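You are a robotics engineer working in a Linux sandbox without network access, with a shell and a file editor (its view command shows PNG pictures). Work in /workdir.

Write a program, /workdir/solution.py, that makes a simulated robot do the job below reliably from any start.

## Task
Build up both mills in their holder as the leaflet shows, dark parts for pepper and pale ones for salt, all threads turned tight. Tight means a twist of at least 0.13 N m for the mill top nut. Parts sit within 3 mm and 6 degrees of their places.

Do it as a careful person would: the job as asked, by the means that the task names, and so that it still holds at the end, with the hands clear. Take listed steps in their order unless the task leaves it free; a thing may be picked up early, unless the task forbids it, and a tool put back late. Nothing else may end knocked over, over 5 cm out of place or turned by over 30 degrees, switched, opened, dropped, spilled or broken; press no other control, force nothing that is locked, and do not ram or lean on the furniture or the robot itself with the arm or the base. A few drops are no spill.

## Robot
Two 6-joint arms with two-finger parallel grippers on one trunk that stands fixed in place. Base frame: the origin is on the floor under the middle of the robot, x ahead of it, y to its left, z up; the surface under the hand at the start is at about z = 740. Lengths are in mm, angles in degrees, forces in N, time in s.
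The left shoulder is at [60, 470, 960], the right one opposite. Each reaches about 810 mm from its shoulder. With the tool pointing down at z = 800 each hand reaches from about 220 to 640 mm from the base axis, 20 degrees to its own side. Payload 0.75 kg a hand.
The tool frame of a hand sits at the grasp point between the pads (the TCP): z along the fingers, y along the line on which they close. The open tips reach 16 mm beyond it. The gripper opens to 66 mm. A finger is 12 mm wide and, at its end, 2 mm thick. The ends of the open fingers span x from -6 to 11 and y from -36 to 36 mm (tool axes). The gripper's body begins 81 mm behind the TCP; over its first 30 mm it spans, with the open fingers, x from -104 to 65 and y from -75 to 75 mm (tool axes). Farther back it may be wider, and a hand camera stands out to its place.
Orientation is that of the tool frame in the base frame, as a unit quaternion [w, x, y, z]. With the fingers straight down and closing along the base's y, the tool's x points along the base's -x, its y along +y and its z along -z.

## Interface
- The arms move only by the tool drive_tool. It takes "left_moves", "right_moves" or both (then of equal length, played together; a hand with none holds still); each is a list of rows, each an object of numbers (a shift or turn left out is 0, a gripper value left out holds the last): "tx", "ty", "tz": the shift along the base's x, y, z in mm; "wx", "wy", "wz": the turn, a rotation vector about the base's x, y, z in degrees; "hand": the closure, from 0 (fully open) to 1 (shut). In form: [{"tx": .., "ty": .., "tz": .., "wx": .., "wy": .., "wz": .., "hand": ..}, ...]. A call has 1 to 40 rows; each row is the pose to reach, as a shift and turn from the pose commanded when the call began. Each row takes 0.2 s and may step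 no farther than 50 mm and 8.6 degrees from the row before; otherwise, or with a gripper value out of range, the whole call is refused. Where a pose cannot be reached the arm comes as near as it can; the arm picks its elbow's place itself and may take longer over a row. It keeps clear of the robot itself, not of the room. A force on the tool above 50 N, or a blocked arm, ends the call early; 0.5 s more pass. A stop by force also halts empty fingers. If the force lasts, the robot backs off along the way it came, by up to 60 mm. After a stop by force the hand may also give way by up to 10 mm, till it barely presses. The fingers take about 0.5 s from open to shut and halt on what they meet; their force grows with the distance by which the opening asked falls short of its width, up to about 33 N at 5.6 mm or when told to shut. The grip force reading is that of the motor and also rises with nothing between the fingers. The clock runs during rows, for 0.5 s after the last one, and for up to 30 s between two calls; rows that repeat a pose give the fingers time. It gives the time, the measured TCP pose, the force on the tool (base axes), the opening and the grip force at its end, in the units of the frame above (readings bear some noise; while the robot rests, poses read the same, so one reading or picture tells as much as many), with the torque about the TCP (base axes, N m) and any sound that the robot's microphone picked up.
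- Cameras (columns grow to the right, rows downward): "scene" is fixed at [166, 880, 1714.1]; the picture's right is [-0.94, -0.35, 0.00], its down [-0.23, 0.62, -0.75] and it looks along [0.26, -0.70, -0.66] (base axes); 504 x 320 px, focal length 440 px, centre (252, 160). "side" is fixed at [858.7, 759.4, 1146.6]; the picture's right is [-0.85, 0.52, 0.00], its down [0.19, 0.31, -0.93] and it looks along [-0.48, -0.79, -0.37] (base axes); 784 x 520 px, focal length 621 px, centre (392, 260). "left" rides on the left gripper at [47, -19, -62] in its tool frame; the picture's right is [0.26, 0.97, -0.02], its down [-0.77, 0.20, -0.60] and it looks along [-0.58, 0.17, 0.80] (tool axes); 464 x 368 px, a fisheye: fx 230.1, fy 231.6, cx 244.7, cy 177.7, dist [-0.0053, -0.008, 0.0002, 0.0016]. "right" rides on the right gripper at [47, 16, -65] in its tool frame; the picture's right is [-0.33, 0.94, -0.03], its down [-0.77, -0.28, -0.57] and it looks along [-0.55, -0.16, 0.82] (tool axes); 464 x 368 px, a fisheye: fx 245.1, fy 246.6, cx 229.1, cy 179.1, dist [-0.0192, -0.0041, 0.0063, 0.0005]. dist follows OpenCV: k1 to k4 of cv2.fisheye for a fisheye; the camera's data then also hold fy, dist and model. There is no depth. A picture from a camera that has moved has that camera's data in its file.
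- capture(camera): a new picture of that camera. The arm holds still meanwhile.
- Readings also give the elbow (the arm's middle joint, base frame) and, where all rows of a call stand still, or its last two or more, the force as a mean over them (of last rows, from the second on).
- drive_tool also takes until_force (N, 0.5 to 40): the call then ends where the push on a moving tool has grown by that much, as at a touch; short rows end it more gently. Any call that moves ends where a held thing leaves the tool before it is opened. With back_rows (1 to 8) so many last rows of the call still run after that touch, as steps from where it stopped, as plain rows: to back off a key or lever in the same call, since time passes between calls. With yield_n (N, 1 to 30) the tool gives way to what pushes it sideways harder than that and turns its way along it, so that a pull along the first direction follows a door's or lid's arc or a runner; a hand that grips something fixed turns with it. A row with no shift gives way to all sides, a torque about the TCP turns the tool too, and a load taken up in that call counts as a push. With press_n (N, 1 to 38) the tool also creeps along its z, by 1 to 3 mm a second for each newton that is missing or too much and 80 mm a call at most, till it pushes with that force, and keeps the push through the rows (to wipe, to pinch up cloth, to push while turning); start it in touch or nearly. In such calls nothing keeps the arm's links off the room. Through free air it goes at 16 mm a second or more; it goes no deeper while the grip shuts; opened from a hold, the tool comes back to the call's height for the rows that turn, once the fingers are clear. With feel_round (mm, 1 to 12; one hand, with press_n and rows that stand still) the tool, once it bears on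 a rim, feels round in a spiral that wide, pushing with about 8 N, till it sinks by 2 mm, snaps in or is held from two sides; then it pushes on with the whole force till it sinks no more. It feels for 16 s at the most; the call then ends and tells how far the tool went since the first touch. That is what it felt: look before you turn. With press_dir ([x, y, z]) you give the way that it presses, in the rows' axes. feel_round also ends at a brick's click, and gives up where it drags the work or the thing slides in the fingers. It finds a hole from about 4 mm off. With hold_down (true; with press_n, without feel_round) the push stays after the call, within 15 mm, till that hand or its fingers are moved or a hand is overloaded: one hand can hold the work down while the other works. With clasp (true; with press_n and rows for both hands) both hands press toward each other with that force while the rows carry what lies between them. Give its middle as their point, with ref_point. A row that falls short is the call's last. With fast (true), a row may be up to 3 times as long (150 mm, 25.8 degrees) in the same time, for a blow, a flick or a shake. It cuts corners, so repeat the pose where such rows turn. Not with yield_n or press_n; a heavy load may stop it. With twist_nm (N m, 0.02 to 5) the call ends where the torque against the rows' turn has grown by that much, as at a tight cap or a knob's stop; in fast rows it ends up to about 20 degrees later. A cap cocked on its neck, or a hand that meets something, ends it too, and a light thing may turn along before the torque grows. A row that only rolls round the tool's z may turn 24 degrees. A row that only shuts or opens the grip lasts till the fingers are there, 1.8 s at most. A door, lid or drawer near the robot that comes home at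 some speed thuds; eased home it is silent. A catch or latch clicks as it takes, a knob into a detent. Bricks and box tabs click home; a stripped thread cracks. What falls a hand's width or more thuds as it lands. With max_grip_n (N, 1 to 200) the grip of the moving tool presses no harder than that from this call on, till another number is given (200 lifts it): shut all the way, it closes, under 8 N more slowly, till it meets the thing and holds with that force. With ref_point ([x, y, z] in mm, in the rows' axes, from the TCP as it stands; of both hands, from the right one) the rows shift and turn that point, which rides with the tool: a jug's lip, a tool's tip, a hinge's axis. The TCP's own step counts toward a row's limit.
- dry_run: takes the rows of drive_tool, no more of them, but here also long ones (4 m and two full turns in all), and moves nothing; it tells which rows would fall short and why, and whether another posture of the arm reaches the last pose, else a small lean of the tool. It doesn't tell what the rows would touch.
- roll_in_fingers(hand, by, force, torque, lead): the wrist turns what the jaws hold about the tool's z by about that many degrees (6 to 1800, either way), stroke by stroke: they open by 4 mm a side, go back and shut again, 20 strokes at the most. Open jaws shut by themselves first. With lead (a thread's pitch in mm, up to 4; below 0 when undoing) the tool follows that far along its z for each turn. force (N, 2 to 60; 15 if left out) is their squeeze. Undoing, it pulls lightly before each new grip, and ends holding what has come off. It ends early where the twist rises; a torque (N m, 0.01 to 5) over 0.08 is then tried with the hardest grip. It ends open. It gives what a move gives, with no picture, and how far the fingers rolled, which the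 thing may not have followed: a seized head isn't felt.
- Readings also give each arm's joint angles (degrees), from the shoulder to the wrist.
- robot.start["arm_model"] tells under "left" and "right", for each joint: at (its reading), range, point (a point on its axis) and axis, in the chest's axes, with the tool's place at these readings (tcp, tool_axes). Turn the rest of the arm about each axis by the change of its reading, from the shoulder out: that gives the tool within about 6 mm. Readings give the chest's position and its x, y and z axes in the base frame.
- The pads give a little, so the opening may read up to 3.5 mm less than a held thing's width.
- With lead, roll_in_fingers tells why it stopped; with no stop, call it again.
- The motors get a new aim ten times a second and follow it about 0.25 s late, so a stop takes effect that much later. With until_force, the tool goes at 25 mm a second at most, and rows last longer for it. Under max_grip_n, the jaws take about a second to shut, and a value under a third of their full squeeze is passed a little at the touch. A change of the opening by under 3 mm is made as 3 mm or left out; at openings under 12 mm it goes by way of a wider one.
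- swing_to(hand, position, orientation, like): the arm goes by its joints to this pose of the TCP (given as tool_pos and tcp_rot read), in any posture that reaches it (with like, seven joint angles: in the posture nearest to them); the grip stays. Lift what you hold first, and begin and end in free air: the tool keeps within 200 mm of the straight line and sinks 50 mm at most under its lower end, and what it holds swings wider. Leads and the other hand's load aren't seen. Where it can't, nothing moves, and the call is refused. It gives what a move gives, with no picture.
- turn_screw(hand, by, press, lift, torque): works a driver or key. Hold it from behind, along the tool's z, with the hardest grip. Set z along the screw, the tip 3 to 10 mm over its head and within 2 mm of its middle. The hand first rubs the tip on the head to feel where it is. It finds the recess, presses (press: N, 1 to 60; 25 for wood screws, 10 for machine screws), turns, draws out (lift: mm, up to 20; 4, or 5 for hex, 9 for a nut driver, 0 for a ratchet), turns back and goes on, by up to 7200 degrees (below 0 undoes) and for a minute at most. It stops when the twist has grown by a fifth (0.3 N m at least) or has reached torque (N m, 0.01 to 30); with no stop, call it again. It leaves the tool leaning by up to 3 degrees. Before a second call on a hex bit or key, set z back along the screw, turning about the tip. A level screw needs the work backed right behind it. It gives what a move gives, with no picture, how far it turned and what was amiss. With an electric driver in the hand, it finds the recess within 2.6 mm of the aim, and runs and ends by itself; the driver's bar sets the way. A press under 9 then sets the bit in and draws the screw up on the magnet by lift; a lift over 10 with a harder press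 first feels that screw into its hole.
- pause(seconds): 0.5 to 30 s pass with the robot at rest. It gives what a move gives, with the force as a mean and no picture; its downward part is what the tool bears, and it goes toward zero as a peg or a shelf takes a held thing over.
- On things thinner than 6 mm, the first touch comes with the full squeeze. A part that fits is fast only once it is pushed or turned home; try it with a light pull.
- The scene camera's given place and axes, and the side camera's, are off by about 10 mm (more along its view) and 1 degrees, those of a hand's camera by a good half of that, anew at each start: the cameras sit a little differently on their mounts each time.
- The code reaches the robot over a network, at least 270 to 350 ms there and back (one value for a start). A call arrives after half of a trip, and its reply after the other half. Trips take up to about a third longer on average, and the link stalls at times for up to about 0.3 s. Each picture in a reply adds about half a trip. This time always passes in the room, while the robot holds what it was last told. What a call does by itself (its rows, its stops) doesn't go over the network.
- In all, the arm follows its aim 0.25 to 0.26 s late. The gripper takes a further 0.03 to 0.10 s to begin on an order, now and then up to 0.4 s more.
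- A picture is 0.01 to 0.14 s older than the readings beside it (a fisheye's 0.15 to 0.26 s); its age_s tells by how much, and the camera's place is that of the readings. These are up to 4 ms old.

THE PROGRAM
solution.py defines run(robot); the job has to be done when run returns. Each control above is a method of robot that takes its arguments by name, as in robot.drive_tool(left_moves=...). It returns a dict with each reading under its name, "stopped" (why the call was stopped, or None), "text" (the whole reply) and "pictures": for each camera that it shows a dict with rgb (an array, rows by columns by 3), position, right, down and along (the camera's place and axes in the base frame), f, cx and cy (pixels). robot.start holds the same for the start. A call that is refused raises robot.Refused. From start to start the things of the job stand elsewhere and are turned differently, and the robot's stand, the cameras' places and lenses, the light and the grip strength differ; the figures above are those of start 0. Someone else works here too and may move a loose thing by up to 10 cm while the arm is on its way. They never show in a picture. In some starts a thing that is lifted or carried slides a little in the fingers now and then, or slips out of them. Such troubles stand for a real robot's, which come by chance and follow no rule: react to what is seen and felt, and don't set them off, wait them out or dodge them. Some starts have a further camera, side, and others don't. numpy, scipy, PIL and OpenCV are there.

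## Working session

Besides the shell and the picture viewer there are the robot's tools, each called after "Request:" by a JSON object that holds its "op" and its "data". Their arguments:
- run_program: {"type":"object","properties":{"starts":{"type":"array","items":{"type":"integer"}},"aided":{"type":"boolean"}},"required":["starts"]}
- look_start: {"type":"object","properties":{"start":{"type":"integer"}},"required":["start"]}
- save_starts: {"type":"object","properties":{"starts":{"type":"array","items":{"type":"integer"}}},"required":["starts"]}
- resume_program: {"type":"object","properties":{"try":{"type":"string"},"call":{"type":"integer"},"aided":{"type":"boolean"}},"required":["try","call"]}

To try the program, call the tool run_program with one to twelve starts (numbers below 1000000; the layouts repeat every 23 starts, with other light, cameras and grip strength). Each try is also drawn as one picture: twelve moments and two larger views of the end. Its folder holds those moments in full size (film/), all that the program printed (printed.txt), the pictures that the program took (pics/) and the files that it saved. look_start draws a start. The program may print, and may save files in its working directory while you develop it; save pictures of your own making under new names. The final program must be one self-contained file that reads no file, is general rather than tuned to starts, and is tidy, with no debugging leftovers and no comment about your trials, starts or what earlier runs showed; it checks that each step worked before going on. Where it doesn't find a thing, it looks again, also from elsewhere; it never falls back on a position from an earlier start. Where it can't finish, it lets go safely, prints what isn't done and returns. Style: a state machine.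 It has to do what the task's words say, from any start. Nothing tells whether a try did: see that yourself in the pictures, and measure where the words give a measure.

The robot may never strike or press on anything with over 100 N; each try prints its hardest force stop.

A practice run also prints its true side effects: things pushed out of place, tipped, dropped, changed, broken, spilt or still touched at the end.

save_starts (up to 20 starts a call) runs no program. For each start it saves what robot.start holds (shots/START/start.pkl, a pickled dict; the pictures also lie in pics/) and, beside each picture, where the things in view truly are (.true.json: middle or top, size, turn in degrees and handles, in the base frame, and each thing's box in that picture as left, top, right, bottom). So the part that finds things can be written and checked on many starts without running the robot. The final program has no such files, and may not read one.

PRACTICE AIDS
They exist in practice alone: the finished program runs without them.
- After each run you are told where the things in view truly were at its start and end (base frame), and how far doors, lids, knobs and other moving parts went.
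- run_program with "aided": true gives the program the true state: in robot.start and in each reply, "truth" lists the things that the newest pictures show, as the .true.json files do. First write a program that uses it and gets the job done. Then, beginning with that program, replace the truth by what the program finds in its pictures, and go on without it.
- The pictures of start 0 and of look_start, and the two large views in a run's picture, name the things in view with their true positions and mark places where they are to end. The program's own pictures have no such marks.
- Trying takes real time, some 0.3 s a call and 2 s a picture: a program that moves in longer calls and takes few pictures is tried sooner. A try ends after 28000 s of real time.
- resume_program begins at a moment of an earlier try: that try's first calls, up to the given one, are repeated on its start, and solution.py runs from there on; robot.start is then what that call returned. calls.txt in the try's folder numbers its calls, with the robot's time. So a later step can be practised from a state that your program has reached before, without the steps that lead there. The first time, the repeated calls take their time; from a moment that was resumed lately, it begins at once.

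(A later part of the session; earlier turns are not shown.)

```bash
cd /workdir; sed -n 420,640p src/h_job.py; cat src/i_run.py; cat src/f_arm.py
```

```text
            views.append(self.look_from(place, axes, held=grip.part))
        self.measure_held(views)
        if seat.kind == "nut" and self.visits["put_aside"] < 4 and not self.nut_is_square(views):
            return self.put_aside
        views = [view.past(grip.part) for view in views]
        if not self.measure_mill(views) and seat.kind == "shaft":
            raise Trouble("the holder isn't where it was")
        if seat.kind != "shaft":
            self.measure_rod(views)
        self.checks, self.strokes, self.tight = 2, 1, False
        return self.lower if seat.kind == "shaft" else self.thread

    def nut_is_square(self, views):
        """Whether the nut's axis is the tool's; one that is turned askew in the fingers levers its mill over."""
        nut = fit(copy.copy(self.grip.part), [view.from_tool() for view in views], 2, 6, blurs=(9, 5, 3, 2, 1.4, 1))
        return angle(nut.axis, SQUARE) < 5

    def measure_mill(self, views, shift=(2.5, 2.5, 1)):
        """See where the mill stands, in two views also how high; tells whether it showed."""
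        stack, anchor = self.stacks[self.mill], self.anchor(self.mill)
        guesses = [anchor.moved(up * Z, np.eye(3)) for up in ((0, -4, 4) if len(views) > 1 else (0,))]
        seen = best_fit(guesses, views, shift, 0, blurs=COARSE, others=[thing for thing in stack if thing is not anchor])
        if seen.margin > 0.22:
            stack[:] = [thing.moved(seen.middle - anchor.middle, np.eye(3)) for thing in stack]
        return seen.margin > 0.22

    def measure_rod(self, views):
        shaft, *parts = self.stacks[self.mill][1:]
        shaft.buried = max([8] + [SEATS[part.kind] + part.shape.height for part in parts])
        shaft = fit(copy.copy(shaft), views, (2, 2, 0.7), 1, blurs=COARSE, pivot=0)
        if shaft.margin < 0.08:
            raise Trouble("the shaft isn't where it was")
        self.tip = shaft.at(shaft.shape.height)

    def thread(self):
        """Pass the part over the tip of its shaft; where it lands on the tip, try again a little beside."""
        arm, grip = self.arm, self.grip
        seat, _ = self.seat(self.mill)
        point, axes = grip.tool(self.tip + seat.middle - seat.at(0) + 13 * Z, self.axes)
        self.go(arm, arm.chain.within_reach(point, axes, 604), held=grip.part)
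        short = 0 if seat.kind == "nut" else 0.6
        for ahead, aside in ((0, 0), (-1.5, 0), (1.5, 0), (0, 1.5), (0, -1.5)):
            tip = self.tip + (ahead - short) * np.cross(axes[:, 1], Z) + aside * axes[:, 1]
            if seat.kind == "nut":
                held, self.gripped = self.gripped, None  # lifting a nut that has caught would lift the mill
                arm.advance(grip.part.at(0), tip, -Z, range(10, -7, -2), free=3)
                arm.bear(PRESS)
                arm.roll(360)
                self.part = grip.part.moved(*arm.pose)
                if (tip - self.part.at(0))[2] < 10 and self.nut_has_caught():
                    return self.regrip
                self.gripped = held
                arm.roll(-360)
            else:
                arm.advance(grip.part.at(0), tip, -Z, range(10, -9, -2), free=3)
                if (tip - arm.where(grip.part.at(0)))[2] > 4.3:
                    return self.lower
            arm.straight(point, axes)
        return self.lift

    def nut_has_caught(self):
        """Whether the shaft holds the nut back when the arm sways gently, or else the mill's head goes along."""
        arm, nut, head = self.arm, self.grip.part, self.anchor(self.mill)
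        arm.advance(nut.middle, arm.where(nut.middle) + 1.5 * Z, Z, (1, 0))
        eased, seen = arm.command, []
        for sway in (-0.5, 0.5):
            arm.drive([eased + sway * BASE] * 2)
            view, place = arm.look().past(nut), arm.where(nut.middle)
            along = head.moved((place - head.middle) * [0.8, 0.8, 0], np.eye(3))
            seen.append((place, best_fit([head, along], [view], (2, 2, 0), 0, blurs=COARSE[1:]).middle))
        arm.drive([eased] * 2)
        swayed, followed = np.diff(seen, axis=0)[0, :, :2]
        return norm(swayed) < 4 or followed @ swayed > 0.35 * swayed @ swayed

    def lower(self):
        """Bring the part down to its seat and let go of it."""
        arm, grip = self.arm, self.grip
        seat, entry = self.seat(self.mill)
        if seat.kind == "shaft":
            self.go(arm, arm.chain.solve(*grip.tool(seat.middle + (entry + 10) * Z, self.axes)), held=grip.part)
        pause = max(self.drop + 5, {"shaft": 16, "ring": 16, "body": 24}.get(seat.kind, 12))
        stops = np.arange(pause, (arm.where(grip.part.at(0)) - seat.at(0))[2] - 2, 15)[::-1]
        if not arm.advance(grip.part.at(0), seat.at(0), -Z, stops, 7):
            return self.lift
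        if seat.kind in ("shaft", "ring", "body"):
            view = arm.look()
            self.measure_held([view])
            self.measure_mill([view.past(grip.part)], (1, 1, 0.2) if seat.kind == "shaft" else (2, 2, 0.5))
            seat, _ = self.seat(self.mill)
            if not arm.advance(grip.part.at(0), seat.at(0), -Z, pause - np.array([2.5, 4.5, 6.5]), 5):
                return self.lift
        arm.feel_in(grip.part.at(0), seat.at(0) + self.drop * Z)
        self.check_grip()
        if (arm.where(grip.part.at(0)) - seat.at(0))[2] > self.drop + 3:
            return self.lift
        self.let_go()
        return self.check

    def inspect(self, seat):
        """Two close views of a place on a mill, from the side."""
        arm, room = self.arm, self.room()
        azimuth = bearing(seat.middle - arm.chain.shoulder)
        ways = [attitude(azimuth + askance, pitch) for pitch in (25, 35, 12, 0) for askance in (0, 30, -30, 60, -60)]
        place = seat.at(max(PINCHES[seat.kind][0]))
        pairs = [[(place + axes @ [0, side, -55], axes) for side in (-15, 15)] for axes in ways]
        return [self.look_from(*pose, 62) for pose in max(pairs, key=lambda poses: min(0.6, room.ease(arm.chain, poses, 62)))]

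    def check(self):
        """See that the part sits where it should; one that sits askew is loose again."""
        stack, self.checks = self.stacks[self.mill], self.checks - 1
        seat, _ = self.seat(self.mill)
        views = self.inspect(seat)
        stack.append(seat)
        self.measure_mill(views)
        seat = stack.pop()
        seat.buried = {"shaft": 7, "ring": 3, "body": 10}.get(seat.kind, -np.inf)
        home = fit(copy.copy(seat), views, (1, 1, 0.4), 1, blurs=COARSE[2:], others=stack, pivot=0)
        askew = fit(seat.moved(4 * Z, np.eye(3)), views, 4, 6, blurs=COARSE, others=stack, pivot=0)
        off = askew.middle[2] - home.middle[2] > 3.5 or askew.tilt > 7 and seat.kind != "spring"
        part = askew if off and askew.margin > max(0.2, home.margin + 0.05) else home
        if (coils(part, views) if part.kind == "spring" else part.margin) < 0.15:
            raise Trouble(f"the {part.kind} isn't on its mill")
        if part.kind == "nut" and not self.tight:
            self.part, self.checks = part, 2
            self.go(self.arm, self.arm.chain.within_reach(*self.over_nut(), 604))
            return self.regrip
        self.checks = 0
        if part is askew and not self.tight:
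            part.shade = self.part.shade
            self.loose.append(part)
            return self.choose
        stack.append(home)
        self.visits.clear()
        if self.tight:
            self.measure_holder(views, home.middle)
        return self.choose

    def over_nut(self):
        """The upright tool pose just above the nut on its mill, with the wrist turned back."""
        return Grip(self.part, self.grip.height).tool(self.part.middle + 22 * Z, self.axes)

    def regrip(self):
        """Open the fingers, turn them back, see where the nut has got to and take it again."""
        arm, self.release = self.arm, self.grip.width + 14
        arm.bear(EASE)
        arm.fingers(self.release)
        self.strokes += 1
        if self.strokes > 16:
            raise Trouble("the nut doesn't get tight")
        arm.roll(-360)
        if angle(arm.pose[1][:, 2], -Z) > 3:
            arm.straight(*self.over_nut(), 8)
            arm.roll(-360)
        self.part = fit(Thing("nut", self.part.middle, np.eye(3), self.part.scale), [arm.look()], (3, 3, 1.5), 0, blurs=COARSE)
        if self.part.margin < 0.15:
            raise Trouble("the nut isn't where it was")
        pinch = self.part.at(self.grip.height)
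        stops = np.r_[np.arange(0, (arm.where(NUT_PINCH) - pinch)[2], 7)[:0:-1], 1, 0.5, 0]
        arm.advance(NUT_PINCH, pinch, -Z, stops, free=12)
        arm.fingers(0)
        if arm.gap < self.grip.width - 5:
            raise Trouble("the nut isn't in the fingers")
        arm.bear(PRESS)
        return self.screw if self.strokes <= BRISK else self.tighten

    def screw(self):
        """Run the nut down by one stroke of the wrist."""
        if self.arm.roll(360, twist_nm=0.15) and self.arm.twist < 0.13:
            return self.regrip
        self.strokes = BRISK
        self.let_go()
        return self.check

    def tighten(self):
        """Turn on step by step till the wrist reads the full twist, or keeps reading enough as the holder turns along."""
        arm, twists, creeping = self.arm, [0] * 3, 0
        while creeping < 24 and arm.chain.sign * arm.command[5] < 167:
            firm = np.mean(twists[-2:]) > 0.1 or twists[-1] > 0.13
            creeping += firm
            arm.roll(2.5 if firm else 9)
            twists.append(arm.twist)
            if np.mean(twists[-2:]) > TIGHT or sum(twist > ENOUGH for twist in twists[-12:]) > 6:
                print(f"{self.mill} nut: tight, the wrist read {max(twists):.2f} N m")
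                self.tight = True
                arm.follow([arm.q])
                self.let_go()
                return self.check
        return self.regrip

    def recover(self):
        """Get the hand free, without dropping what it carries, to see anew how things stand."""
        if self.gripped and self.holds() and self.visits["recover"] < PATIENCE + 3:
            self.spot = next(self.free_spots(self.part))
            return self.lift
        if self.release:
            self.let_go()
        if self.visits["recover"] > PATIENCE:
            return self.finish
        return self.check if self.checks == 2 else self.start

    def finish(self):
        """Say how far the job has got, and take the hands away."""
        for mill, stack in self.stacks.items():
            left = ", ".join(STEPS[len(stack[1:]):])
            print(f"{mill} mill:", f"not done, still to be fitted: {left}" if left else "built up and tight")
        if self.origin:
            print(f"not done: the holder is still {norm(self.holder.middle - self.origin.middle):.0f} mm from its old place")
        self.park()


def run(robot):
    job = Job(robot)
    state = job.start
    while state:
        state = job.step(state)


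# -------------------------------------------------------------------- arms

BASE = np.eye(6)[0]  # a turn of the first joint alone


class Trouble(Exception):
    """A step didn't work out; the state machine looks again and retries."""


class Arm:
    """Drives one arm along joint paths and keeps track of what it was last told."""

    def __init__(self, robot, side):
        self.robot, self.side, self.chain = robot, side, Chain(side)
        self.mount = read_mount(robot.start, robot.start["pictures"][side], side)
        # How far each joint comes to rest from its command, after falling and after rising.
        self.friction = np.array([[0.1, 2.0, 1.0, 0.2, 0.2, 0.15], [-0.1, 0.3, 0.15, -0.2, -0.15, -0.15]])
        self.home = self.chain.solve(np.array([280, -370 * self.chain.sign, 1000]), attitude(25 * self.chain.sign, 0))
        self.note(robot.start)
        self.command, self.view = self.q, None
        self.astray = False  # after a stop, the command is known only to a centimetre

    def note(self, reply):
        self.reply = reply
        self.q = self.chain.inverse(*read_pose(reply, self.side))
        self.gap = reply[self.side + "_finger_gap"]

    @property
    def pose(self):
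        return self.chain.pose(self.q)

    def where(self, local):
        point, axes = self.pose
        return point + axes @ local

    def lag(self, q):
        """The friction's lags in a posture; those of the shoulder grow with its load."""
        lever = 306 * np.sin(np.radians(q[1] + Chain.BEND)) + 180 * np.sin(np.radians(q[1] + q[2]))
        return self.friction * [1, (40 + max(lever, 120)) / 410, 1, 1, 1, 1]

    def rise(self, height):
        """Go up to this height by an absolute order, so that the command is known again."""
        point, axes = self.pose
        self.command = np.minimum(self.chain.within_reach(np.r_[point[:2], max(point[2], height)], axes), Chain.STOPS - 1)
        self.astray = False
        point, axes = self.chain.forward(self.command)
        x, y, z, w = Rotation.from_matrix(axes).as_quat().tolist()
        self.note(self.robot.swing_to(hand=self.side, position=point.tolist(), orientation=[w, x, y, z],
                                      like=np.insert(self.command, 2, 0).tolist()))

    def drive(self, path, gap=None, **options):
        """Command joint angles and the fingers' gap, row by row; False where a twist that was asked for ends it."""
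        plan = list(zip(np.minimum(path, Chain.STOPS), np.broadcast_to(gap, len(path))))
        for first in range(0, len(plan), 20):
            point, axes = self.chain.forward(self.command)
            rows = []
            for q, gap in plan[first:first + 20]:
                to_point, to_axes = self.chain.forward(q)
                shift = np.r_[to_point - point, turn_vector(to_axes @ axes.T)].round(4).tolist()
                rows.append(dict(zip(("tx", "ty", "tz", "wx", "wy", "wz"), shift)))
                if gap is not None:
                    rows[-1]["hand"] = float(np.clip(1 - gap / 66, 0, 1))
            self.note(self.robot.drive_tool(**{self.side + "_moves": rows}, **options))
            stopped = self.reply["stopped"] or "out of reach" in self.reply["text"] and "a pose was out of reach"
            self.command = q
            if stopped:
                self.command, self.astray = self.q, True
                if "torque grew" in stopped:
                    return False
                raise Trouble(stopped)
        return True

    def follow(self, waypoints, gap=None, step=30, resting=0.0):
        """Pass through joint waypoints, allowing for friction; a resting hand keeps bearing on what is under it."""
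        path, last = [self.command], self.q
        for q in waypoints:
            rising = np.clip(0.5 + 2 * (q - last), resting, 1)
            path += self.chain.between(path[-1], q - (self.lag(q) * [1 - rising, rising]).sum(0), step, 7.8)
            last = q
        self.drive(path[1:] + path[-1:], gap)

    def straight(self, point, axes, step=20):
        start = self.pose[0]
        points = np.linspace(start, point, int(norm(point - start) / step) + 3)[1:]
        self.follow([self.chain.within_reach(p, axes, 604) for p in points])

    def haul(self, poses):
        """Drag a load through tool poses. The first joint is weak: where it trails, the others rock the load loose."""
        for point, axes in poses[1:]:
            out = 22 * heading(bearing(point - self.chain.shoulder))
            rocking = [self.chain.within_reach(point + way * out, axes, 604) for way in (1, -1, 0)]
            self.follow(rocking[-1:], step=10, resting=0.5)
            for _ in range(4):
                if abs(self.command - self.q)[0] > 5:
                    self.follow(rocking, step=10, resting=0.5)
        trail = (self.command - self.q) * BASE
        self.drive(np.linspace(self.command, self.command - trail + np.clip(2 * trail, -8, 8), 7)[1:])

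    def nudge(self, local, way, steps):
        """Move a point of the tool by the command: rows of a shift (x, y, z) and a turn about the vertical.

        The wrist makes the shifts across the way, so that the shoulder and the elbow needn't reverse.
        """
        point, axes = self.chain.forward(self.command)
        aside, lever = heading(self.chain.sign * self.q[0] + 90), local + Chain.HAND * Z
        across, path = np.cross(way, aside), []
        gain = np.cross(aside, axes @ lever) @ across
        for step in steps:
            swing = step[:3] @ across * gain / max(abs(gain), 100) ** 2
            turned = turn(step[3] * Z + np.degrees(swing) * aside) @ axes
            path.append(self.chain.inverse(point + step[:3] + (axes - turned) @ local, turned))
        return path

    def slack(self, rises):
        """How far the command must go before friction lets the shoulder and the elbow rise, or else fall."""
        falling, rising = self.q - self.command - self.lag(self.q)
        return np.where(rises, np.maximum(rising - 0.1, 0), np.minimum(falling + 0.1, 0)) * [0, 1, 1, 0, 0, 0]

    def advance(self, local, goal, way, stops, leeway=3.0, free=np.inf):
        """Bring a point of the tool along a line to the goal, correcting at stops so far before it.

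        Returns False as soon as something holds it back, or aside, by more than the leeway;
        farther than `free` from the goal, that can only be friction.
        """
        ahead, rose = (goal - self.where(local)) @ way, None
        for number, stop in enumerate(stops):
            error = goal - ahead * way - self.where(local)
            shift = (ahead - stop) * way + error * np.clip(norm(error) / 3, 0.6, 0.9)
            path = self.nudge(local, way, np.linspace(0, np.r_[shift, 0], int(norm(shift) / 6) + 2)[1:])
            rises = self.nudge(local, way, [np.r_[way, 0]])[0] > self.command
            self.drive(path + self.slack(rises) * (rises != rose))
            ahead, rose = stop, rises
            error = goal - stop * way - self.where(local)
            unchecked = number == 0 or stop + error @ way > free
            if max(error @ way, norm(np.cross(error, way)) - 3) > leeway + 3 * unchecked:
                return False
        return True

    def feel_in(self, local, goal, tries=14):
        """Lower a point of the tool to the goal. Where it is held up, jiggle it ever more widely, bearing lightly."""
        height = ordered = self.where(local)[2]
        stuck = 0
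        while stuck < (tries if height > goal[2] + 2.5 else 1) and ordered > goal[2] - 0.5:
            error = goal - self.where(local)
            height = min(height, goal[2] - error[2])
            steps = [np.r_[0.4 * error[:2], height - 2.6 - ordered, 0]]
            if height - ordered > 2:
                stuck += 1
                size = 0.5 + 0.14 * stuck
                steps[:0] = [steps[0] + size * np.r_[heading(a), 2.5 * (-1) ** stuck] for a in range(0, 361, 90)]
            self.drive(self.nudge(local, -Z, steps))
            ordered = height - 2.6

    def bear(self, degrees):
        """Order the shoulder so far beyond where it is, and the elbow to match: the hand presses straight down."""
        elbow = Chain.UPPER * np.sin(np.radians(self.q[1] + Chain.BEND))
        share = 1 - elbow / norm((self.pose[0] - self.chain.shoulder)[:2])
        end = np.r_[self.command[0], self.q[1] + degrees, self.q[2] + degrees * share, self.command[3:]]
        self.drive(np.linspace(self.command, end, 4)[1:])

    def roll(self, by, **options):
        """Turn the last joint alone, about the tool's z, by so much or as far as it goes."""
        end = np.r_[self.command[:5], np.clip(self.command[5] + self.chain.sign * by, -168, 168)]
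        return self.drive(np.linspace(self.command, end, int(abs(end - self.command)[5] / 22) + 2)[1:], **options)

    @property
    def twist(self):
        return self.reply[self.side + "_moment"][2]

    def fingers(self, gap, steps=1):
        self.drive([self.command] * (steps + 1), np.r_[np.linspace(self.gap, gap, steps + 1)[1:], gap])

    def look(self):
        picture = self.robot.capture(camera=self.side)["pictures"][self.side]
        self.view = View(picture, self.chain, self.mount, self.gap)
        return self.view
```

```bash
cd /workdir; cat tools/mk.py tools/dev.py tools/py tools/lg tools/build.sh; ls runs | tail -20; cat tools/t_choose.py
```

```text
# mk.py [-r try call [-n state]] [-s stop expression] [-p patch code] [-f]: builds solution.py with the development layer
import argparse
from rp import *
ap=argparse.ArgumentParser(); ap.add_argument('-r',nargs=2); ap.add_argument('-n'); ap.add_argument('-s',default='count>400'); ap.add_argument('-p',default=''); a=ap.parse_args()
R=None
if a.r:
    n=int(a.r[1]); job,state=job_at(a.r[0],n); assert job.robot.n==n; R=(n,a.n or state.__name__,base64.b64encode(dumps(job)).decode()); print('resume',R[:2])
src=''.join(open(f).read() for f in sorted(glob.glob('/workdir/src/*.py')))+open('/workdir/tools/dev.py').read()+f'RESUME={R!r}\nSTOP={a.s!r}\nPATCH={a.p!r}\n'
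compile(src,'s','exec'); open('/workdir/solution.py','w').write(src)


# ======================= development layer (not part of the final program)
import pickle, io, base64, time, traceback
np.set_printoptions(precision=1,suppress=True,linewidth=200)
G=globals()
class P(pickle.Pickler):
    def persistent_id(s,o):
        if type(o).__name__ in('Rec','Replay'): return 'robot'
        if isinstance(o,type) and o.__name__ in('Job','Arm','Chain','Thing','Grip','View','Trouble'): return 'c'+o.__name__
        if type(o).__name__=='View': return 'views'
        if isinstance(o,list) and o and type(o[0]).__name__=='View': return 'views'
        for k,v in SHAPES.items():
            if o is v: return 's'+k
def dumps(o): b=io.BytesIO(); P(b).dump(o); return b.getvalue()
def loads(b,robot):
    class U(pickle.Unpickler):
        def persistent_load(s,k): return robot if k=='robot' else [] if k=='views' else G[k[1:]] if k[0]=='c' else SHAPES[k[1:]]
    return U(io.BytesIO(b)).load()
def refresh(job,start):
    class R: pass
    R.start=start; new=Job(R)
    for a,b in zip([job]+job.arms,[new]+new.arms):
        for k in list(a.__dict__):
            if hasattr(type(a),k): del a.__dict__[k]
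        for k,v in b.__dict__.items(): a.__dict__.setdefault(k,v)
    return job
import builtins
def say(*a): builtins.print(*a,file=open('dev.txt','a'))
def print(*a,**k):
    if "RESUME" in G: say("  >>",*a)
    builtins.print(*a,**k)
class Rec:
    def __init__(s,robot,n): s.r=robot; s.start=robot.start; s.Refused=robot.Refused; s.n=n; s.truth=[]; s.keep('start',{},robot.start)
    def keep(s,name,kw,r):
        r=dict(r)
        if r.get('pictures'): r['pictures']={k:{**p,'rgb':cv2.imencode('.jpg',np.asarray(p['rgb'],np.uint8),[1,96,cv2.IMWRITE_JPEG_SAMPLING_FACTOR,cv2.IMWRITE_JPEG_SAMPLING_FACTOR_444])[1]} for k,p in r['pictures'].items()}; s.truth=r.get('truth') or []
        pickle.dump((s.n,name,kw,r),open('calls.pkl','ab'))
    def __getattr__(s,name):
        def call(**kw):
            s.n+=1; r=getattr(s.r,name)(**kw); s.keep(name,kw,r)
            if r.get('stopped') or name=='roll_in_fingers': say('   !',s.n,name,{k:v for k,v in kw.items() if 'moves' not in k},r.get('stopped'),'|',r['text'].split('time_s')[0][:300].replace('\n',' '))
            return r
        return call
def true_of(robot,th):
    T=[t for t in robot.truth if (th.kind if th.kind!='shaft' else 'grinder shaft') in t['name']]
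    if not T: return ''
    t=min(T,key=lambda t:norm(t['centre']-th.middle)); return f"true-fit {t['centre']-th.middle} tilt {t.get('tilt')}"+(f" dyaw {wrap(t['yaw']-bearing(th.axes[:,0]),60):.0f}" if th.kind in('shaft','holder') else '')
def hook(robot,job):
    adv=Arm.advance; nud=Arm.drive; S={}
    def advance(s,local,goal,way,stops,*a,**k):
        S['t']=(local,goal); S['o']=[]; r=adv(s,local,goal,way,stops,*a,**k); say('   adv',robot.n,r,*S['o']); S.clear(); return r
    def feel(s,local,goal,*a):
        S["t"]=(local,goal); S["o"]=[]; fee(s,local,goal,*a); say("   feel",robot.n,*S["o"]); S.clear()
    fee=Arm.feel_in; Arm.feel_in=feel
    def drive(s,v,*a,**k):
        r=nud(s,v,*a,**k)
        if S: S['o'].append('(%.1f %.1f %.1f)'%tuple(s.where(S['t'][0])-S['t'][1]))
        return r
    Arm.advance=advance; Arm.drive=drive
    import inspect
    tg=Job.tighten
    def tighten(s):
        o=[]; rl=Arm.roll
        def roll(a,*x,**k): r=rl(a,*x,**k); o.append(int(round(100*a.twist))); return r
        Arm.roll=roll
        try: return tg(s)
        finally: Arm.roll=rl; say('   twists',*o,'gap',s.arm.gap)
    Job.tighten=tighten
    br=Arm.bear
    def bear(s,d):
        p=s.pose[0]; br(s,d); say('   bear',d,s.pose[0]-p,'F',s.reply[s.side+'_contact_force'][2],'gap',s.gap,[t['yaw'] for t in robot.truth if 'holder' in t['name']])
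    Arm.bear=bear
    cg=Job.nut_has_caught
    def caught(s): r=cg(s); say('   caught',r); return r
    Job.nut_has_caught=caught
    for name in('coils','likeness'):
        def w2(th,*a,f=G[name]):
            r=f(th,*a)
            if 'self' in inspect.currentframe().f_back.f_locals: who=inspect.currentframe().f_back.f_code.co_name; who[0]=='<' or say('  ',f.__name__,'%.2f'%r,'tilt %.0f'%th.tilt)
            return r
        G[name]=w2
    for name in('fit','best_fit'):
        def wrapper(th,views,*a,f=G[name],**k):
            t0=th if isinstance(th,Thing) else th[0]; m=t0.middle.copy(); r=f(th,views,*a,**k); who=inspect.currentframe().f_back
            if 'self' in who.f_locals:
                held=norm(r.middle)<300; w=r.moved(*job.arm.pose) if held else r
                say('   fit',robot.n,who.f_code.co_name,r.kind,r.at(job.grip.height) if held else r.middle,'moved',r.at(job.grip.height)-job.gripped.at(job.grip.height) if held else r.middle-m,'tilt %.1f m %.2f'%(w.tilt,r.margin),true_of(robot,w))
            return r
        G[name]=wrapper
def run(robot):
    robot=Rec(robot,RESUME[0] if RESUME else 0); t0=time.time()
    if RESUME:
        job=loads(base64.b64decode(RESUME[2]),robot); state=getattr(job,RESUME[1])
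        for a in job.arms:
            if a.side+'_tool_pos' in robot.start: a.note(robot.start)
    else: job=Job(robot); state=job.start
    if PATCH: pickle.dump((robot.n,state.__name__,dumps(job)),open('states.pkl','ab'))
    hook(robot,job); exec(PATCH,{**G,'job':job,'robot':robot}); count=0; seen={}; last=None
    try:
      while state:
        pickle.dump((robot.n,state.__name__,dumps(job)),open('states.pkl','ab')); name=state.__name__; done=sum(len(s[1:]) for s in job.stacks.values()); count+=1; seen[name]=seen.get(name,0)+1; times=seen[name]
        say(robot.n,'%.0fs'%(time.time()-t0),name,done,*((job.arm.side,job.mill,job.part.kind,job.part.shade,job.part.middle,'pitch',job.grip.pitch,'h',job.grip.height,'aside'*bool(job.spot)) if name=='pick' else ('gap',job.arm.gap) if name in('aim','put_aside') else ()))
        if name=='choose' and last=='survey': say('   loose',*[f'{p.kind}{(p.shade or "")[:1]}({p.middle[0]:.0f},{p.middle[1]:.0f})'+f'L{p.tilt:.0f}'*int(p.tilt>15)+f':{p.sure:.2f}' for p in job.loose],'holder %.2f'%job.holder.margin)
        last=name
        if eval(STOP): builtins.print('dev stop',name,done); break
        state=job.step(state) if hasattr(job,'step') else state()
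    except Exception: say(traceback.format_exc()); print('crash',traceback.format_exc()[-300:])
#!/bin/bash
# runs a script from stdin with the replay tools loaded; a stale picture is removed first
rm -f /workdir/view/a.png; cd /workdir/tools; (echo "from rp import *"; cat) | OMP_NUM_THREADS=1 OPENBLAS_NUM_THREADS=1 python3 - "$@"
#!/bin/bash
# lg RUN FROM TO [grep -v pattern]: the log between two call numbers, condensed
/workdir/tools/log.sh $1 | awk -v a=$2 -v b=$3 '/^[0-9]/{n=$1} n>=a&&n<=b' | awk '/measure_held|fit [0-9]+ (pick|check)/{k=$2 $3; if(k==last) next; last=k} {print}' | sed -E 's/^([0-9]+) [0-9]+s /\1 /; s/true-fit/tf/; s/moved/mv/; s/measure_//; s/ fit //; s/; the commanded pose.*//; s/drive_tool //' | grep -vE "${4:-^$}" | cut -c1-230
#!/bin/bash
# build.sh [extra file]: concatenates the source parts into solution.py
cat /workdir/src/*.py "$@" > /workdir/solution.py
038_start18
038_start19
038_start7
038_start8
039_start10
039_start16
039_start18
039_start19
039_start20
039_start27
039_start38
039_start8
040_start1
040_start10
040_start16
040_start18
040_start2
040_start21
040_start22
040_start8
from rp import *
np.set_printoptions(precision=1)
def plan(t,n,seed=None):
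    job,V,T=survey_at(t,n); job.take_stock(V); st=job.choose; o=[]
    if seed is not None: job.random=np.random.default_rng(seed)
    while st.__name__ in('choose','rearrange'): o.append(st.__name__); st=job.step(st)
    print(t,n,o,st.__name__,*((job.arm.side,job.part.kind,job.part.middle,'pitch',job.grip.pitch,'az %.0f'%bearing(job.pose[1][:,2]),'y',job.pose[1][:,1],'clear %.1f'%job.room([job.part],job.part.middle[0]).clearance(job.arm.chain,*job.pose,job.grip.open)) if st.__name__=='pick' else ()))
    return job
if __name__=='__main__':
    for a in sys.argv[1:]: t,n=a.split('@'); plan(t,int(n))
```

```bash
cd /workdir; cat src/e_find.py
```

```text
# ---------------------------------------------------------- finding things

class EdgeVolume:
    """The views' edges averaged on a stack of levels: only at its true height does an edge stay sharp."""
    PITCH, RISE, LEVELS = 1.5, 3.0, 44

    def __init__(self, views, table):
        self.table, self.points = table, floor_grid(table, self.PITCH)
        rows, columns = self.points.shape[:2]
        maps = [self.flat_edges(view) for view in views]
        self.edges = np.zeros((self.LEVELS, 3, rows, columns), np.int8)
        for level in range(self.LEVELS):
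            total = np.zeros((rows, columns, 4), np.int16)
            for view, layers in zip(views, maps):
                k = 1 - level * self.RISE / (view.eye[2] - table)
                x, y, _ = (view.eye - self.points[0, 0]) / self.PITCH - k * (len(layers) // 2)
                if k > 0.3:
                    total += cv2.warpAffine(layers, np.array([[k, 0, y], [0, k, x]]), (columns, rows))
            self.edges[level] = np.moveaxis(total[..., :3] / (total[..., 3:] + 1000) * 127, -1, 0).round()

    def flat_edges(self, view):
        """A view laid flat on the table, in thousandths: its edges' directions, its upright edges and its weight."""
        high = view.eye[2] - self.table
        size = (2 * int(1.4 * high / self.PITCH) + 1,) * 2
        rays = np.dstack([*np.indices(size) - size[0] // 2, np.full(size, -high / self.PITCH)])
        uv = view.project(view.eye + rays)
        flat = sample(view.tones, uv)
        slope = cv2.Scharr(flat, -1, 0, 1, scale=1 / 32) + 1j * cv2.Scharr(flat, -1, 1, 0, scale=1 / 32)
        edge = -(slope ** 2).mean(2) / ((abs(slope) ** 2).mean(2) + 25)
        upright = (edge * np.exp(-2j * np.radians(bearing(rays)))).real
        weight = sample(view.clear, uv) * np.clip(-5 * unit(rays)[..., 2] - 2.9, 0, 1)
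        return np.int16(np.dstack([edge.real, edge.imag, upright, np.ones(size)]) * weight[..., None] * 1000)

    def peaks(self, score, most):
        peak = score == cv2.dilate(score, np.ones((13, 13)))
        return np.argwhere(peak)[np.argsort(-score[peak])[:most]]

    def rods(self, most):
        upright = cv2.GaussianBlur(np.sort(self.edges[12:, 2], 0)[:20].mean(0), (0, 0), 1.2)
        return [self.points[i, j] for i, j in self.peaks(upright, most)]

    def search(self, shape, scale, poses, most):
        """The likeliest (middle, axes) of a shape that may lie in any of these (height, axes)."""
        rows, columns = self.points.shape[:2]
        best, which = np.zeros((rows, columns), np.float32), np.zeros((rows, columns), int)
        for number, (height, axes) in enumerate(poses):
            points, tangents = np.concatenate([shape.contour((300 * Z + 110 * heading(a)) @ axes, min(4 + shape.radius / 2, 30))
                                               for a in (0, 120, 240)], 1) @ axes.T
            cells = np.round((scale * points + height * Z) / [self.PITCH, self.PITCH, self.RISE]).astype(int)
            score = np.zeros_like(best)
            for (i, j, level), way in zip(cells, (tangents[:, 0] + 1j * tangents[:, 1]) ** 2 / len(cells)):
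                cos, sin = self.edges[np.clip(level, 0, self.LEVELS - 1), :2,
                                      max(i, 0):rows + min(i, 0), max(j, 0):columns + min(j, 0)]
                score[max(-i, 0):rows - max(i, 0), max(-j, 0):columns - max(j, 0)] += cv2.addWeighted(
                    cos, way.real, sin, way.imag, 0, dtype=cv2.CV_32F)
            which[score > best] = number
            best = np.maximum(best, score)
        return [(self.points[i, j] + poses[which[i, j]][0] * Z, poses[which[i, j]][1]) for i, j in self.peaks(best, most)]


def nearest_views(views, point, most=8):
    return sorted((view for view in views if view.sees(point, 480)), key=lambda view: norm(view.eye - point))[:most]


def find_holder(volume, views, before, parts):
    """The holder with these parts in it, from a pair of its cups or from where it was; it gives the size of all."""
    cups = [middle for middle, _ in volume.search(CUP, 1.01, [(21.5, np.eye(3))], 8)]
    guesses, found = [copy.copy(before)] if before else [], []
    for pepper, salt in itertools.permutations(cups, 2):
        scale, axes = norm(salt - pepper) / 104.6, turn(bearing(salt - pepper) * Z)
        if 0.9 < scale < 1.12 and (not parts or axes[:, 0] @ before.axes[:, 0] > 0):
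            guesses.append(Thing("holder", (pepper + salt) / 2 - axes @ [0, 5.5, 21.5], axes, before.scale if before else scale))
    for holder in guesses:
        near = nearest_views(views, holder.middle, 14)
        others = [part.moved(holder.world(before.local(part.middle)) - part.middle, np.eye(3)) for part in parts]
        if near:
            found.append(fit(holder, near, 3, 0, stretch=0 if before else 0.02, spin=2, others=others))
    return max((holder for holder in found if holder.margin > 0.13), key=lambda holder: holder.margin, default=None)


# The edge margin that a well seen part of each kind has.
TYPICAL = {"shaft": 0.28, "ring": 0.33, "spring": 0.22, "body": 0.24, "guide": 0.3, "head": 0.42, "nut": 0.33}


def glitter(spring, views):
    """How much busier the pictures are along a spring than beside it; its outline alone is faint."""
    scores = []
    for view in views:
        aside = np.outer([-3, 0, 3, -13, -11, 11, 13], unit(np.cross(spring.axis, spring.middle - view.eye)))
        points = np.linspace(spring.at(3), spring.at(25), 12)[:, None] + aside
        uv = view.project(points)
        across, _ = view.edge_strength(uv, unit(uv[:, 2:3] - uv[:, :1])[..., ::-1] * [1, -1])
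        busy = across ** 2 / (across ** 2 + 25) * view.sees(points)
        scores.append(busy[:, :3].mean() - busy[:, 3:].mean())
    return np.mean(scores)


def coils(spring, views):
    """How plainly the stripes of a spring's coils show in close views from the side, up to about 1."""
    heights, scores = np.linspace(-8, 12, 60)[:, None], []
    for view in views:
        front = 5.2 * heading(bearing(spring.local(view.eye)) + np.arange(-50, 51, 20))
        tones = np.diff(sample(view.tones.mean(2), view.project(spring.world(front[:, None] + heights * Z)))) * np.hanning(59)
        scores.append((abs(tones @ np.exp(2j * np.pi * heights[1:] / 3.1)) ** 2).sum() / (tones ** 2 + 0.3).sum() / 20)
    return np.mean(scores)


def cone_margin(shaft, views):
    """How well a shaft's cone shows; any long straight edge would pass for the rod of one that lies."""
    return fit(Thing("cone", shaft.at(10.3), shaft.axes, shaft.scale), views, (1, 1, 3), 0, blurs=(3, 1.5, 0.8)).margin


def bore(nut, views):
    """Above 0 as far as a nut's bore is darker than its collar in the views that face it."""
    points = np.r_[[nut.at(0)], nut.at(0) + 5 * heading(np.arange(0, 360, 45)) @ nut.axes.T]
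    lights = [view.colours(view.project(points))[:, 0] for view in views if angle(nut.middle - view.eye, nut.axis) < 55]
    return sum(np.clip(np.percentile(light[1:], 25) - light[0] - 0.2, -0.2, 0.8) for light in lights) / len(views)


def standout(thing, views):
    """How unlike all the colours round it a thing is, from 0 to 1; a piece of a longer edge or line isn't."""
    skin, scores = thing.world(thing.shape.skin) - thing.middle, []
    for view in views:
        out = heading(np.arange(0, 360, 7.5)) @ turn_onto(Z, view.eye - thing.middle).T
        ring = skin[(skin @ out.T).argmax(0)] + 4 * out
        ring = np.linspace(ring, np.roll(ring, 1, 0), 4, endpoint=False).reshape(-1, 3)
        inner, outer = (sample(view.tones, view.project(thing.middle + points))
                        for points in (0.7 * skin[::1 + len(skin) // 80], ring))
        unlike = norm(inner[:, None] - outer).min(1)
        scores.append((unlike / (unlike + 8)).mean())
    return np.mean(scores)


def likeness(thing, views, table):
    """How much a fitted part looks like one of its kind that rests on the table or on a board, about 1 at best."""
    like = thing.margin / TYPICAL[thing.kind]
    if thing.kind == "shaft":
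        like = min(like, cone_margin(thing, views) / 0.3) if thing.tilt > 40 else like
    elif thing.kind == "spring":
        like = (standout(thing, views) - 0.15) * np.clip(0.65 + 2.6 * glitter(thing, views), 0, 2.2)
    elif thing.kind == "nut":
        like = like * np.clip((standout(thing, views) - 0.25) / 0.35, 0, 1.3) + bore(thing, views)
    else:
        like *= min(1, standout(thing, views) / 0.4)
    afloat = max(0, abs(thing.floor - table - 4) - (12 if 40 < thing.tilt < 150 else 7))
    return like - 0.1 * afloat - thing.tilt / 750


def judge(thing, views, table):
    """How sure a part from the survey is, by its likeness, its colour and its place; it also gets its shade."""
    light, warm, green = thing.colour(views)
    if thing.kind in SHADED:
        thing.shade = "salt" if light > {"ring": -0.06, "head": -0.38}.get(thing.kind, -0.3) else "pepper"
    sure = likeness(thing, views, table) * min(1, 0.4 + 0.15 * len(views))
    if warm + green < -0.22 if thing.kind == "guide" else warm + green > -0.04 and thing.kind not in ("body", "head"):
        sure *= 0.4
    if thing.kind == "shaft":
        longer = thing.moved(45 * thing.axis, np.eye(3))
        longer.buried = 112
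        sure -= 2 * max(0, fit(longer, views, 0, 0, blurs=(0.6,)).margin)
    return sure - 0.004 * max(0, *abs(thing.middle[:2]) - [720, 520])


def ways_to_lie(kind):
    """The axes that a part may have when it has fallen over."""
    tilts = {"shaft": [94], "body": [72, 90, 108], "guide": [20, 128], "head": [20, 90, 165], "nut": [40, 85]}
    bearings = np.arange(0, 360, min(30, 500 / SHAPES[kind].height))
    ways = [turn(tilt * heading(a)) for tilt in tilts.get(kind, [20, 90]) for a in bearings]
    return ways + [turn(180 * X)] * (kind != "spring")


def guesses_at(volume, kind, scale, fallen):
    """Guesses at parts of one kind, standing or else lying any way."""
    shape, ways = SHAPES[kind], ways_to_lie(kind) if fallen else [np.eye(3)]
    if kind == "shaft" and not fallen:
        guesses = [(foot + (base + 75.5) * scale * Z, ways[0]) for foot in volume.rods(12) for base in (0, 7.7)]
    else:
        poses = [(scale * shape.depth(axes[:, 2]) + base, axes) for axes in ways for base in (0, 4, 8)]
        guesses = volume.search(shape, scale, poses, 150 if kind in SMALL else 16)
    if fallen and kind != "spring":
        guesses = [(middle, axes @ turn(a * X)) for middle, axes in guesses for a in (0, 180)]
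    return [Thing(kind, middle, axes, scale) for middle, axes in guesses]


def weigh(guesses, views, table):
    """These guesses, fitted to the nearest views and judged."""
    for guess in guesses:
        near = nearest_views(views, guess.middle)
        if len(near) > 1:
            tilt = 12 if guess.tilt > 10 or guess.kind in SQUAT else 3
            thing = fit(Thing(guess.kind, guess.middle, guess.axes, guess.scale), near, 4, tilt, blurs=(3, 2, 1.4, 1, 0.6))
            if thing.tilt < min(20, 140 / thing.shape.radius):
                thing = fit(Thing(thing.kind, thing.middle, np.eye(3), thing.scale), near, 2, 0, blurs=(1, 0.6))
            thing.sure = judge(thing, near, table)
            yield thing


def overlap(a, b):
    return min(a.distance(b.world(b.shape.skin)).min(), a.distance(b.middle), norm(a.middle - b.middle) - 19) < -4


def find_parts(volume, views, wanted, known, barred, before, decoys):
    """The wanted parts (kind, shade) that are seen beside the known things and away from the barred points.

    Where parts were before is tried first; a part counts less at a decoy (kind, place).
    """
    def possible(thing, others):
        allowed = thing.kind == "body" or norm((barred - thing.middle) * [1, 1, 0.5]).min() > 15
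        return allowed and all(other.distance(thing.middle) > 3 for other in others)

    def rank(thing):
        doubts = sum(kind == thing.kind and norm(place - thing.middle) < 15 for kind, place in decoys)
        return 0.3 * doubts - thing.sure * (0.55 if thing.kind in SMALL else 1)  # small outlines also fit into large parts

    pool, doubtful, found = list(weigh(before, views, volume.table)), wanted, []
    for fallen, small in itertools.product((False, True), repeat=2):
        taken = known + [part for part in found if small and part.kind not in SMALL]
        for kind in {kind for kind, _ in doubtful if small == (kind in SMALL)}:
            guesses = [guess for guess in guesses_at(volume, kind, known[0].scale, fallen) if possible(guess, taken)]
            pool += weigh(guesses[:24], views, volume.table)
        found, missing, doubtful = [], list(wanted), list(wanted)
        for thing in sorted(pool, key=rank):
            name = thing.kind, thing.shade
            if (thing.sure > 0.25 and name in missing and possible(thing, [])
                    and not any(overlap(other, thing) for other in known + found)):
                found.append(thing)
                missing.remove(name)
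                if thing.sure > 0.6:
                    doubtful.remove(name)
    return found


def find_boards(volume, views, scale):
    """Points of the two parts boards, and the middles of the rims of the sockets that stand on them."""
    boards = []
    for middle, axes in volume.search(SHAPES["board"], scale, [(0, turn(a * Z)) for a in np.arange(-45, 45, 1.5)], 8):
        if len(boards) < 2 and all(norm(middle - board.middle) > 200 for board in boards):
            boards.append(fit(Thing("board", middle, axes, scale), views, 3, 0, spin=2))
    boards.sort(key=lambda board: board.middle[1])
    grid = np.array(list(itertools.product(range(-110, 111, 10), range(-110, 111, 10), [6])))
    return (np.concatenate([board.world(grid) for board in boards]),
            [board.world(np.array([74.5, 66.3 * side, 22])) for board, side in zip(boards, (1, -1))])


def find_surroundings(views, table):
    """Points on the leaflet, a rectangle less warm in colour than the wood round it, and over the red stand with its posts."""
    points = floor_grid(table, 8)
    seen = [np.ma.array(view.colours(view.project(points)), mask=np.dstack([~view.sees(points, 480)] * 3)) for view in views]
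    _, warm, green = np.moveaxis(np.ma.median(np.ma.array(seen), 0).filled(0), -1, 0)

    def beyond(middle, yaw):
        return outside(abs((points - middle) @ turn(yaw * Z))[..., :2] - [70, 216])

    behind, guesses = (points[..., 0] > 700) & (abs(points[..., 1]) < 300), []
    for yaw in range(-16, 17, 2):
        outer, inner = (abs(beyond(points[30, 36], yaw)[:61, :73] - side) < 12 for side in (12, -12))
        contrast = cv2.filter2D(warm, -1, outer / outer.sum() - inner / inner.sum(), borderType=cv2.BORDER_REPLICATE) * behind
        guesses.append((contrast.max(), yaw, points.reshape(-1, 3)[contrast.argmax()]))
    _, yaw, middle = max(guesses)
    red = warm / 2 - green
    stand = points[::2, ::2][cv2.erode(np.uint8(red > np.median(red) + 0.25), np.ones((5, 5)))[::2, ::2] > 0]
    return points[beyond(middle, yaw) < -12] + 12 * Z, np.concatenate([stand + height * Z for height in range(20, 240, 40)])


def best_fit(guesses, views, *spread, **options):
    return max((fit(copy.copy(guess), views, *spread, **options) for guess in guesses), key=lambda thing: thing.margin)
```

```bash
cd /workdir; tools/lg 040_start21 0 2000 'adv|feel|bear|twists' | grep -nE 'tow|put_back|fetch|holder|>>|finish' | head -60; cat tools/rp.py | head -80
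```

```text
5:66 tow 0
6:69 holder holder [543.2 -111.9 743.2] mv [-0.9 0.3 0.6] tilt 0.0 m 0.38 tf [-0.2 -2.1 14.8] tilt 0 dyaw -0
7:94 holder holder [321.8 -55.3 742.1] mv [8.7 51.4 -1.1] tilt 0.0 m 0.33 tf [-0.8 -1.7 15.9] tilt 0 dyaw -0
9:94 tow 0
10:96 holder holder [330.6 -54.6 742.8] mv [8.8 0.7 0.7] tilt 0.0 m 0.00 tf [-35.6 76.6 15.2] tilt 0 dyaw 4
11: >> tow: the holder isn't where it should be
126: >> check: the spring isn't on its mill
270: >> pepper nut: tight, the wrist read 0.57 N m
274:959 holder holder [293.5 26.4 743.4] mv [8.9 54.3 0.5] tilt 0.0 m 0.40 tf [0.5 -1.4 14.6] tilt 0 dyaw -0
309: >> salt nut: tight, the wrist read 0.41 N m
313:1106 holder holder [294.6 26.5 743.5] mv [5.3 -56.2 0.1] tilt 0.0 m 0.61 tf [-0.6 -1.5 14.5] tilt 0 dyaw -0
315:1106 put_back 14
316:1109 holder holder [295.1 24.9 743.5] mv [0.4 -1.6 -0.] tilt 0.0 m 0.25 tf [-1.1 0.1 14.5] tilt 0 dyaw 0
317:1135 holder holder [466.1 -99.2 743.1] mv [0.3 -50.7 -0.3] tilt 0.0 m 0.42 tf [-1.1 -1.8 14.9] tilt 0 dyaw 0
318:1135 put_back 14
319:1140 holder holder [465.8 -100.1 743.3] mv [-0.2 -0.8 0.1] tilt 0.0 m 0.32 tf [-0.8 -0.9 14.7] tilt 0 dyaw -0
320:1168 holder holder [525.1 -91. 743.] mv [-7.9 52.9 -0.3] tilt 0.0 m 0.40 tf [-0.1 -2. 15.] tilt 0 dyaw -0
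321:1168 put_back 14
322:1168 finish 14
323: >> pepper mill: built up and tight
324: >> salt mill: built up and tight
# replay of recorded tries, and a kinematic stand-in for the robot
from lib import *
import lib
exec(open('/workdir/tools/dev.py').read(),lib.__dict__); from lib import *
def items(f):
    f=open(f,'rb')
    while True:
        try: yield pickle.load(f)
        except EOFError: return
def folder(t): return glob.glob(f'/workdir/runs/*{t}')[-1]
def decode(r):
    if r.get('pictures'): r={**r,'pictures':{k:{**p,'rgb':cv2.imdecode(p['rgb'],1)} for k,p in r['pictures'].items()}}
    return r
START=decode(next(items(folder('021_start5')+'/calls.pkl'))[3])
class Replay:
    class Refused(Exception): pass
    def __init__(s,t,n=0,upto=1e9):
        s.C={c[0]:c for c in items(folder(t)+'/calls.pkl')}; s.n=n; s.start=decode(s.C[min(s.C)][3]); s.upto=upto; s.st=None; s.pic={}
    def __getattr__(s,name):
        def call(**kw):
            s.n+=1
            if s.n in s.C and s.n<=s.upto and s.C[s.n][1]==name: return decode(s.C[s.n][3])
            s.upto=0; job=s.job; r={'stopped':'torque grew' if 'twist_nm' in kw and job.strokes>1 else None,'text':''}
            for a in job.arms:
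                p,A=a.chain.forward(a.q); gap=a.gap
                if a.side+'_moves' in kw:
                    p,A=a.chain.forward(a.command); rows=kw[a.side+'_moves']; m=rows[-1]; v=np.array([[x[k] for k in('tx','ty','tz','wx','wy','wz')] for x in rows])
                    assert norm(np.diff(np.r_[v[:1]*0,v],axis=0)[:,:3]).max()<50
                    c=a.chain.inverse(p+v[-1,:3],turn(v[-1,3:])@A); p,A=a.chain.forward(np.clip(a.q,c+a.lag(c)[1],c+a.lag(c)[0]))
                    if 'hand' in m: gap=(job.grip.width-.7 if job.release!=66 else 47) if m['hand']==1 else 44 if m['hand']<0.1 and len(rows)>5 and not v.any() else 66-66*m['hand']
                if kw.get('hand')==a.side: p,A=a.chain.forward(a.command)
                x,y,z,w=Rotation.from_matrix(A).as_quat(); r.update({a.side+'_moment':[0,0,.3],a.side+'_tool_pos':p,a.side+'_tcp_rot':[w,x,y,z],a.side+'_finger_gap':gap})
                if kw.get('camera')==a.side:
                    pic=START['pictures'][a.side]; B=A@a.mount[1]
                    r['pictures']={a.side:{**pic,'position':p+A@a.mount[0],'right':B[:,0],'down':B[:,1],'along':B[:,2]}}
            return r
        return call
def job_at(t,n,k=0):
    """The job as it was at the last state change up to call n."""
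    S=[e for e in items(folder(t)+'/states.pkl') if e[0]<=n]; m,name,b=[e for e in S if e[0]==S[-1][0]][k]; R=Replay(t,m); job=R.job=refresh(loads(b,R),START); return job,getattr(job,name)
def view_at(job,n):
    C=job.robot.C; side=C[n][2]['camera']; a=[a for a in job.arms if a.side==side][0]
    gap=next(C[i][3][side+'_finger_gap'] for i in range(n,-1,-1) if side+'_finger_gap' in C[i][3])
    v=View(decode(C[n][3])['pictures'][side],a.chain,a.mount,gap); v.truth=C[n][3].get('truth'); v.n=n; return v
def captures(job,a,b): return [n for n,c in job.robot.C.items() if a<=n<=b and c[1]=='capture']
def moves(t):
    """(n, side, commands of the rows, q before, q after) of all drive calls."""
    S={e[0]:e[2] for e in items(folder(t)+'/states.pkl')}; out=[]; cmd={}; q={}
    for n,name,kw,r in items(folder(t)+'/calls.pkl'):
        for side in('left','right'):
            ch=Chain(side)
            if side+'_tool_pos' not in r: continue
            q1=ch.inverse(*read_pose(r,side))
            if name=='swing_to' and kw['hand']==side: cmd[side]=np.delete(kw['like'],2)
            if side+'_moves' in kw:
                p,A=ch.forward(cmd[side]); cs=np.array([cmd[side]]+[ch.inverse(p+[m['tx'],m['ty'],m['tz']],turn([m['wx'],m['wy'],m['wz']])@A) for m in kw[side+'_moves']]); cmd[side]=cs[-1]; out.append((n,side,cs,q[side],q1))
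            q[side]=q1
        if n in S: cmd={a.side:a.command for a in loads(S[n],None).arms}
    return out
def survey_at(t,n):
    """job before the survey that ends at call n (calibrated), its views, the true things."""
    job,_=job_at(t,n); S=[e[0] for e in items(folder(t)+'/states.pkl') if e[0]<n and e[1]=='survey']; V=[view_at(job,i) for i in captures(job,S[-1]+1,n)]; T=[]
    for v in V:
        T+=[u for u in v.truth or [] if kind_of(u['name']) and not any(norm(np.subtract(u['centre'],o['centre']))<3 and o['name']==u['name'] for o in T)]
    return job,V,T
if __name__=='__main__':
    job,state=job_at(sys.argv[1],int(sys.argv[2])); real=lib.fit
    if len(sys.argv)>3: job.robot.upto=int(sys.argv[3])
    if len(sys.argv)>4: exec(sys.argv[4])
    def fake(th,views,*a,**k):
        if job.robot.upto: return real(th,views,*a,**k)
        real(copy.copy(th),views,*a,**k); th.margin=.5; return th
    lib.fit=fake; o=[]
    try:
        while state and len(o)<150: o.append(state.__name__); state=job.step(state) if hasattr(job,'step') else state()
    finally: print(*o,job.robot.n)
```

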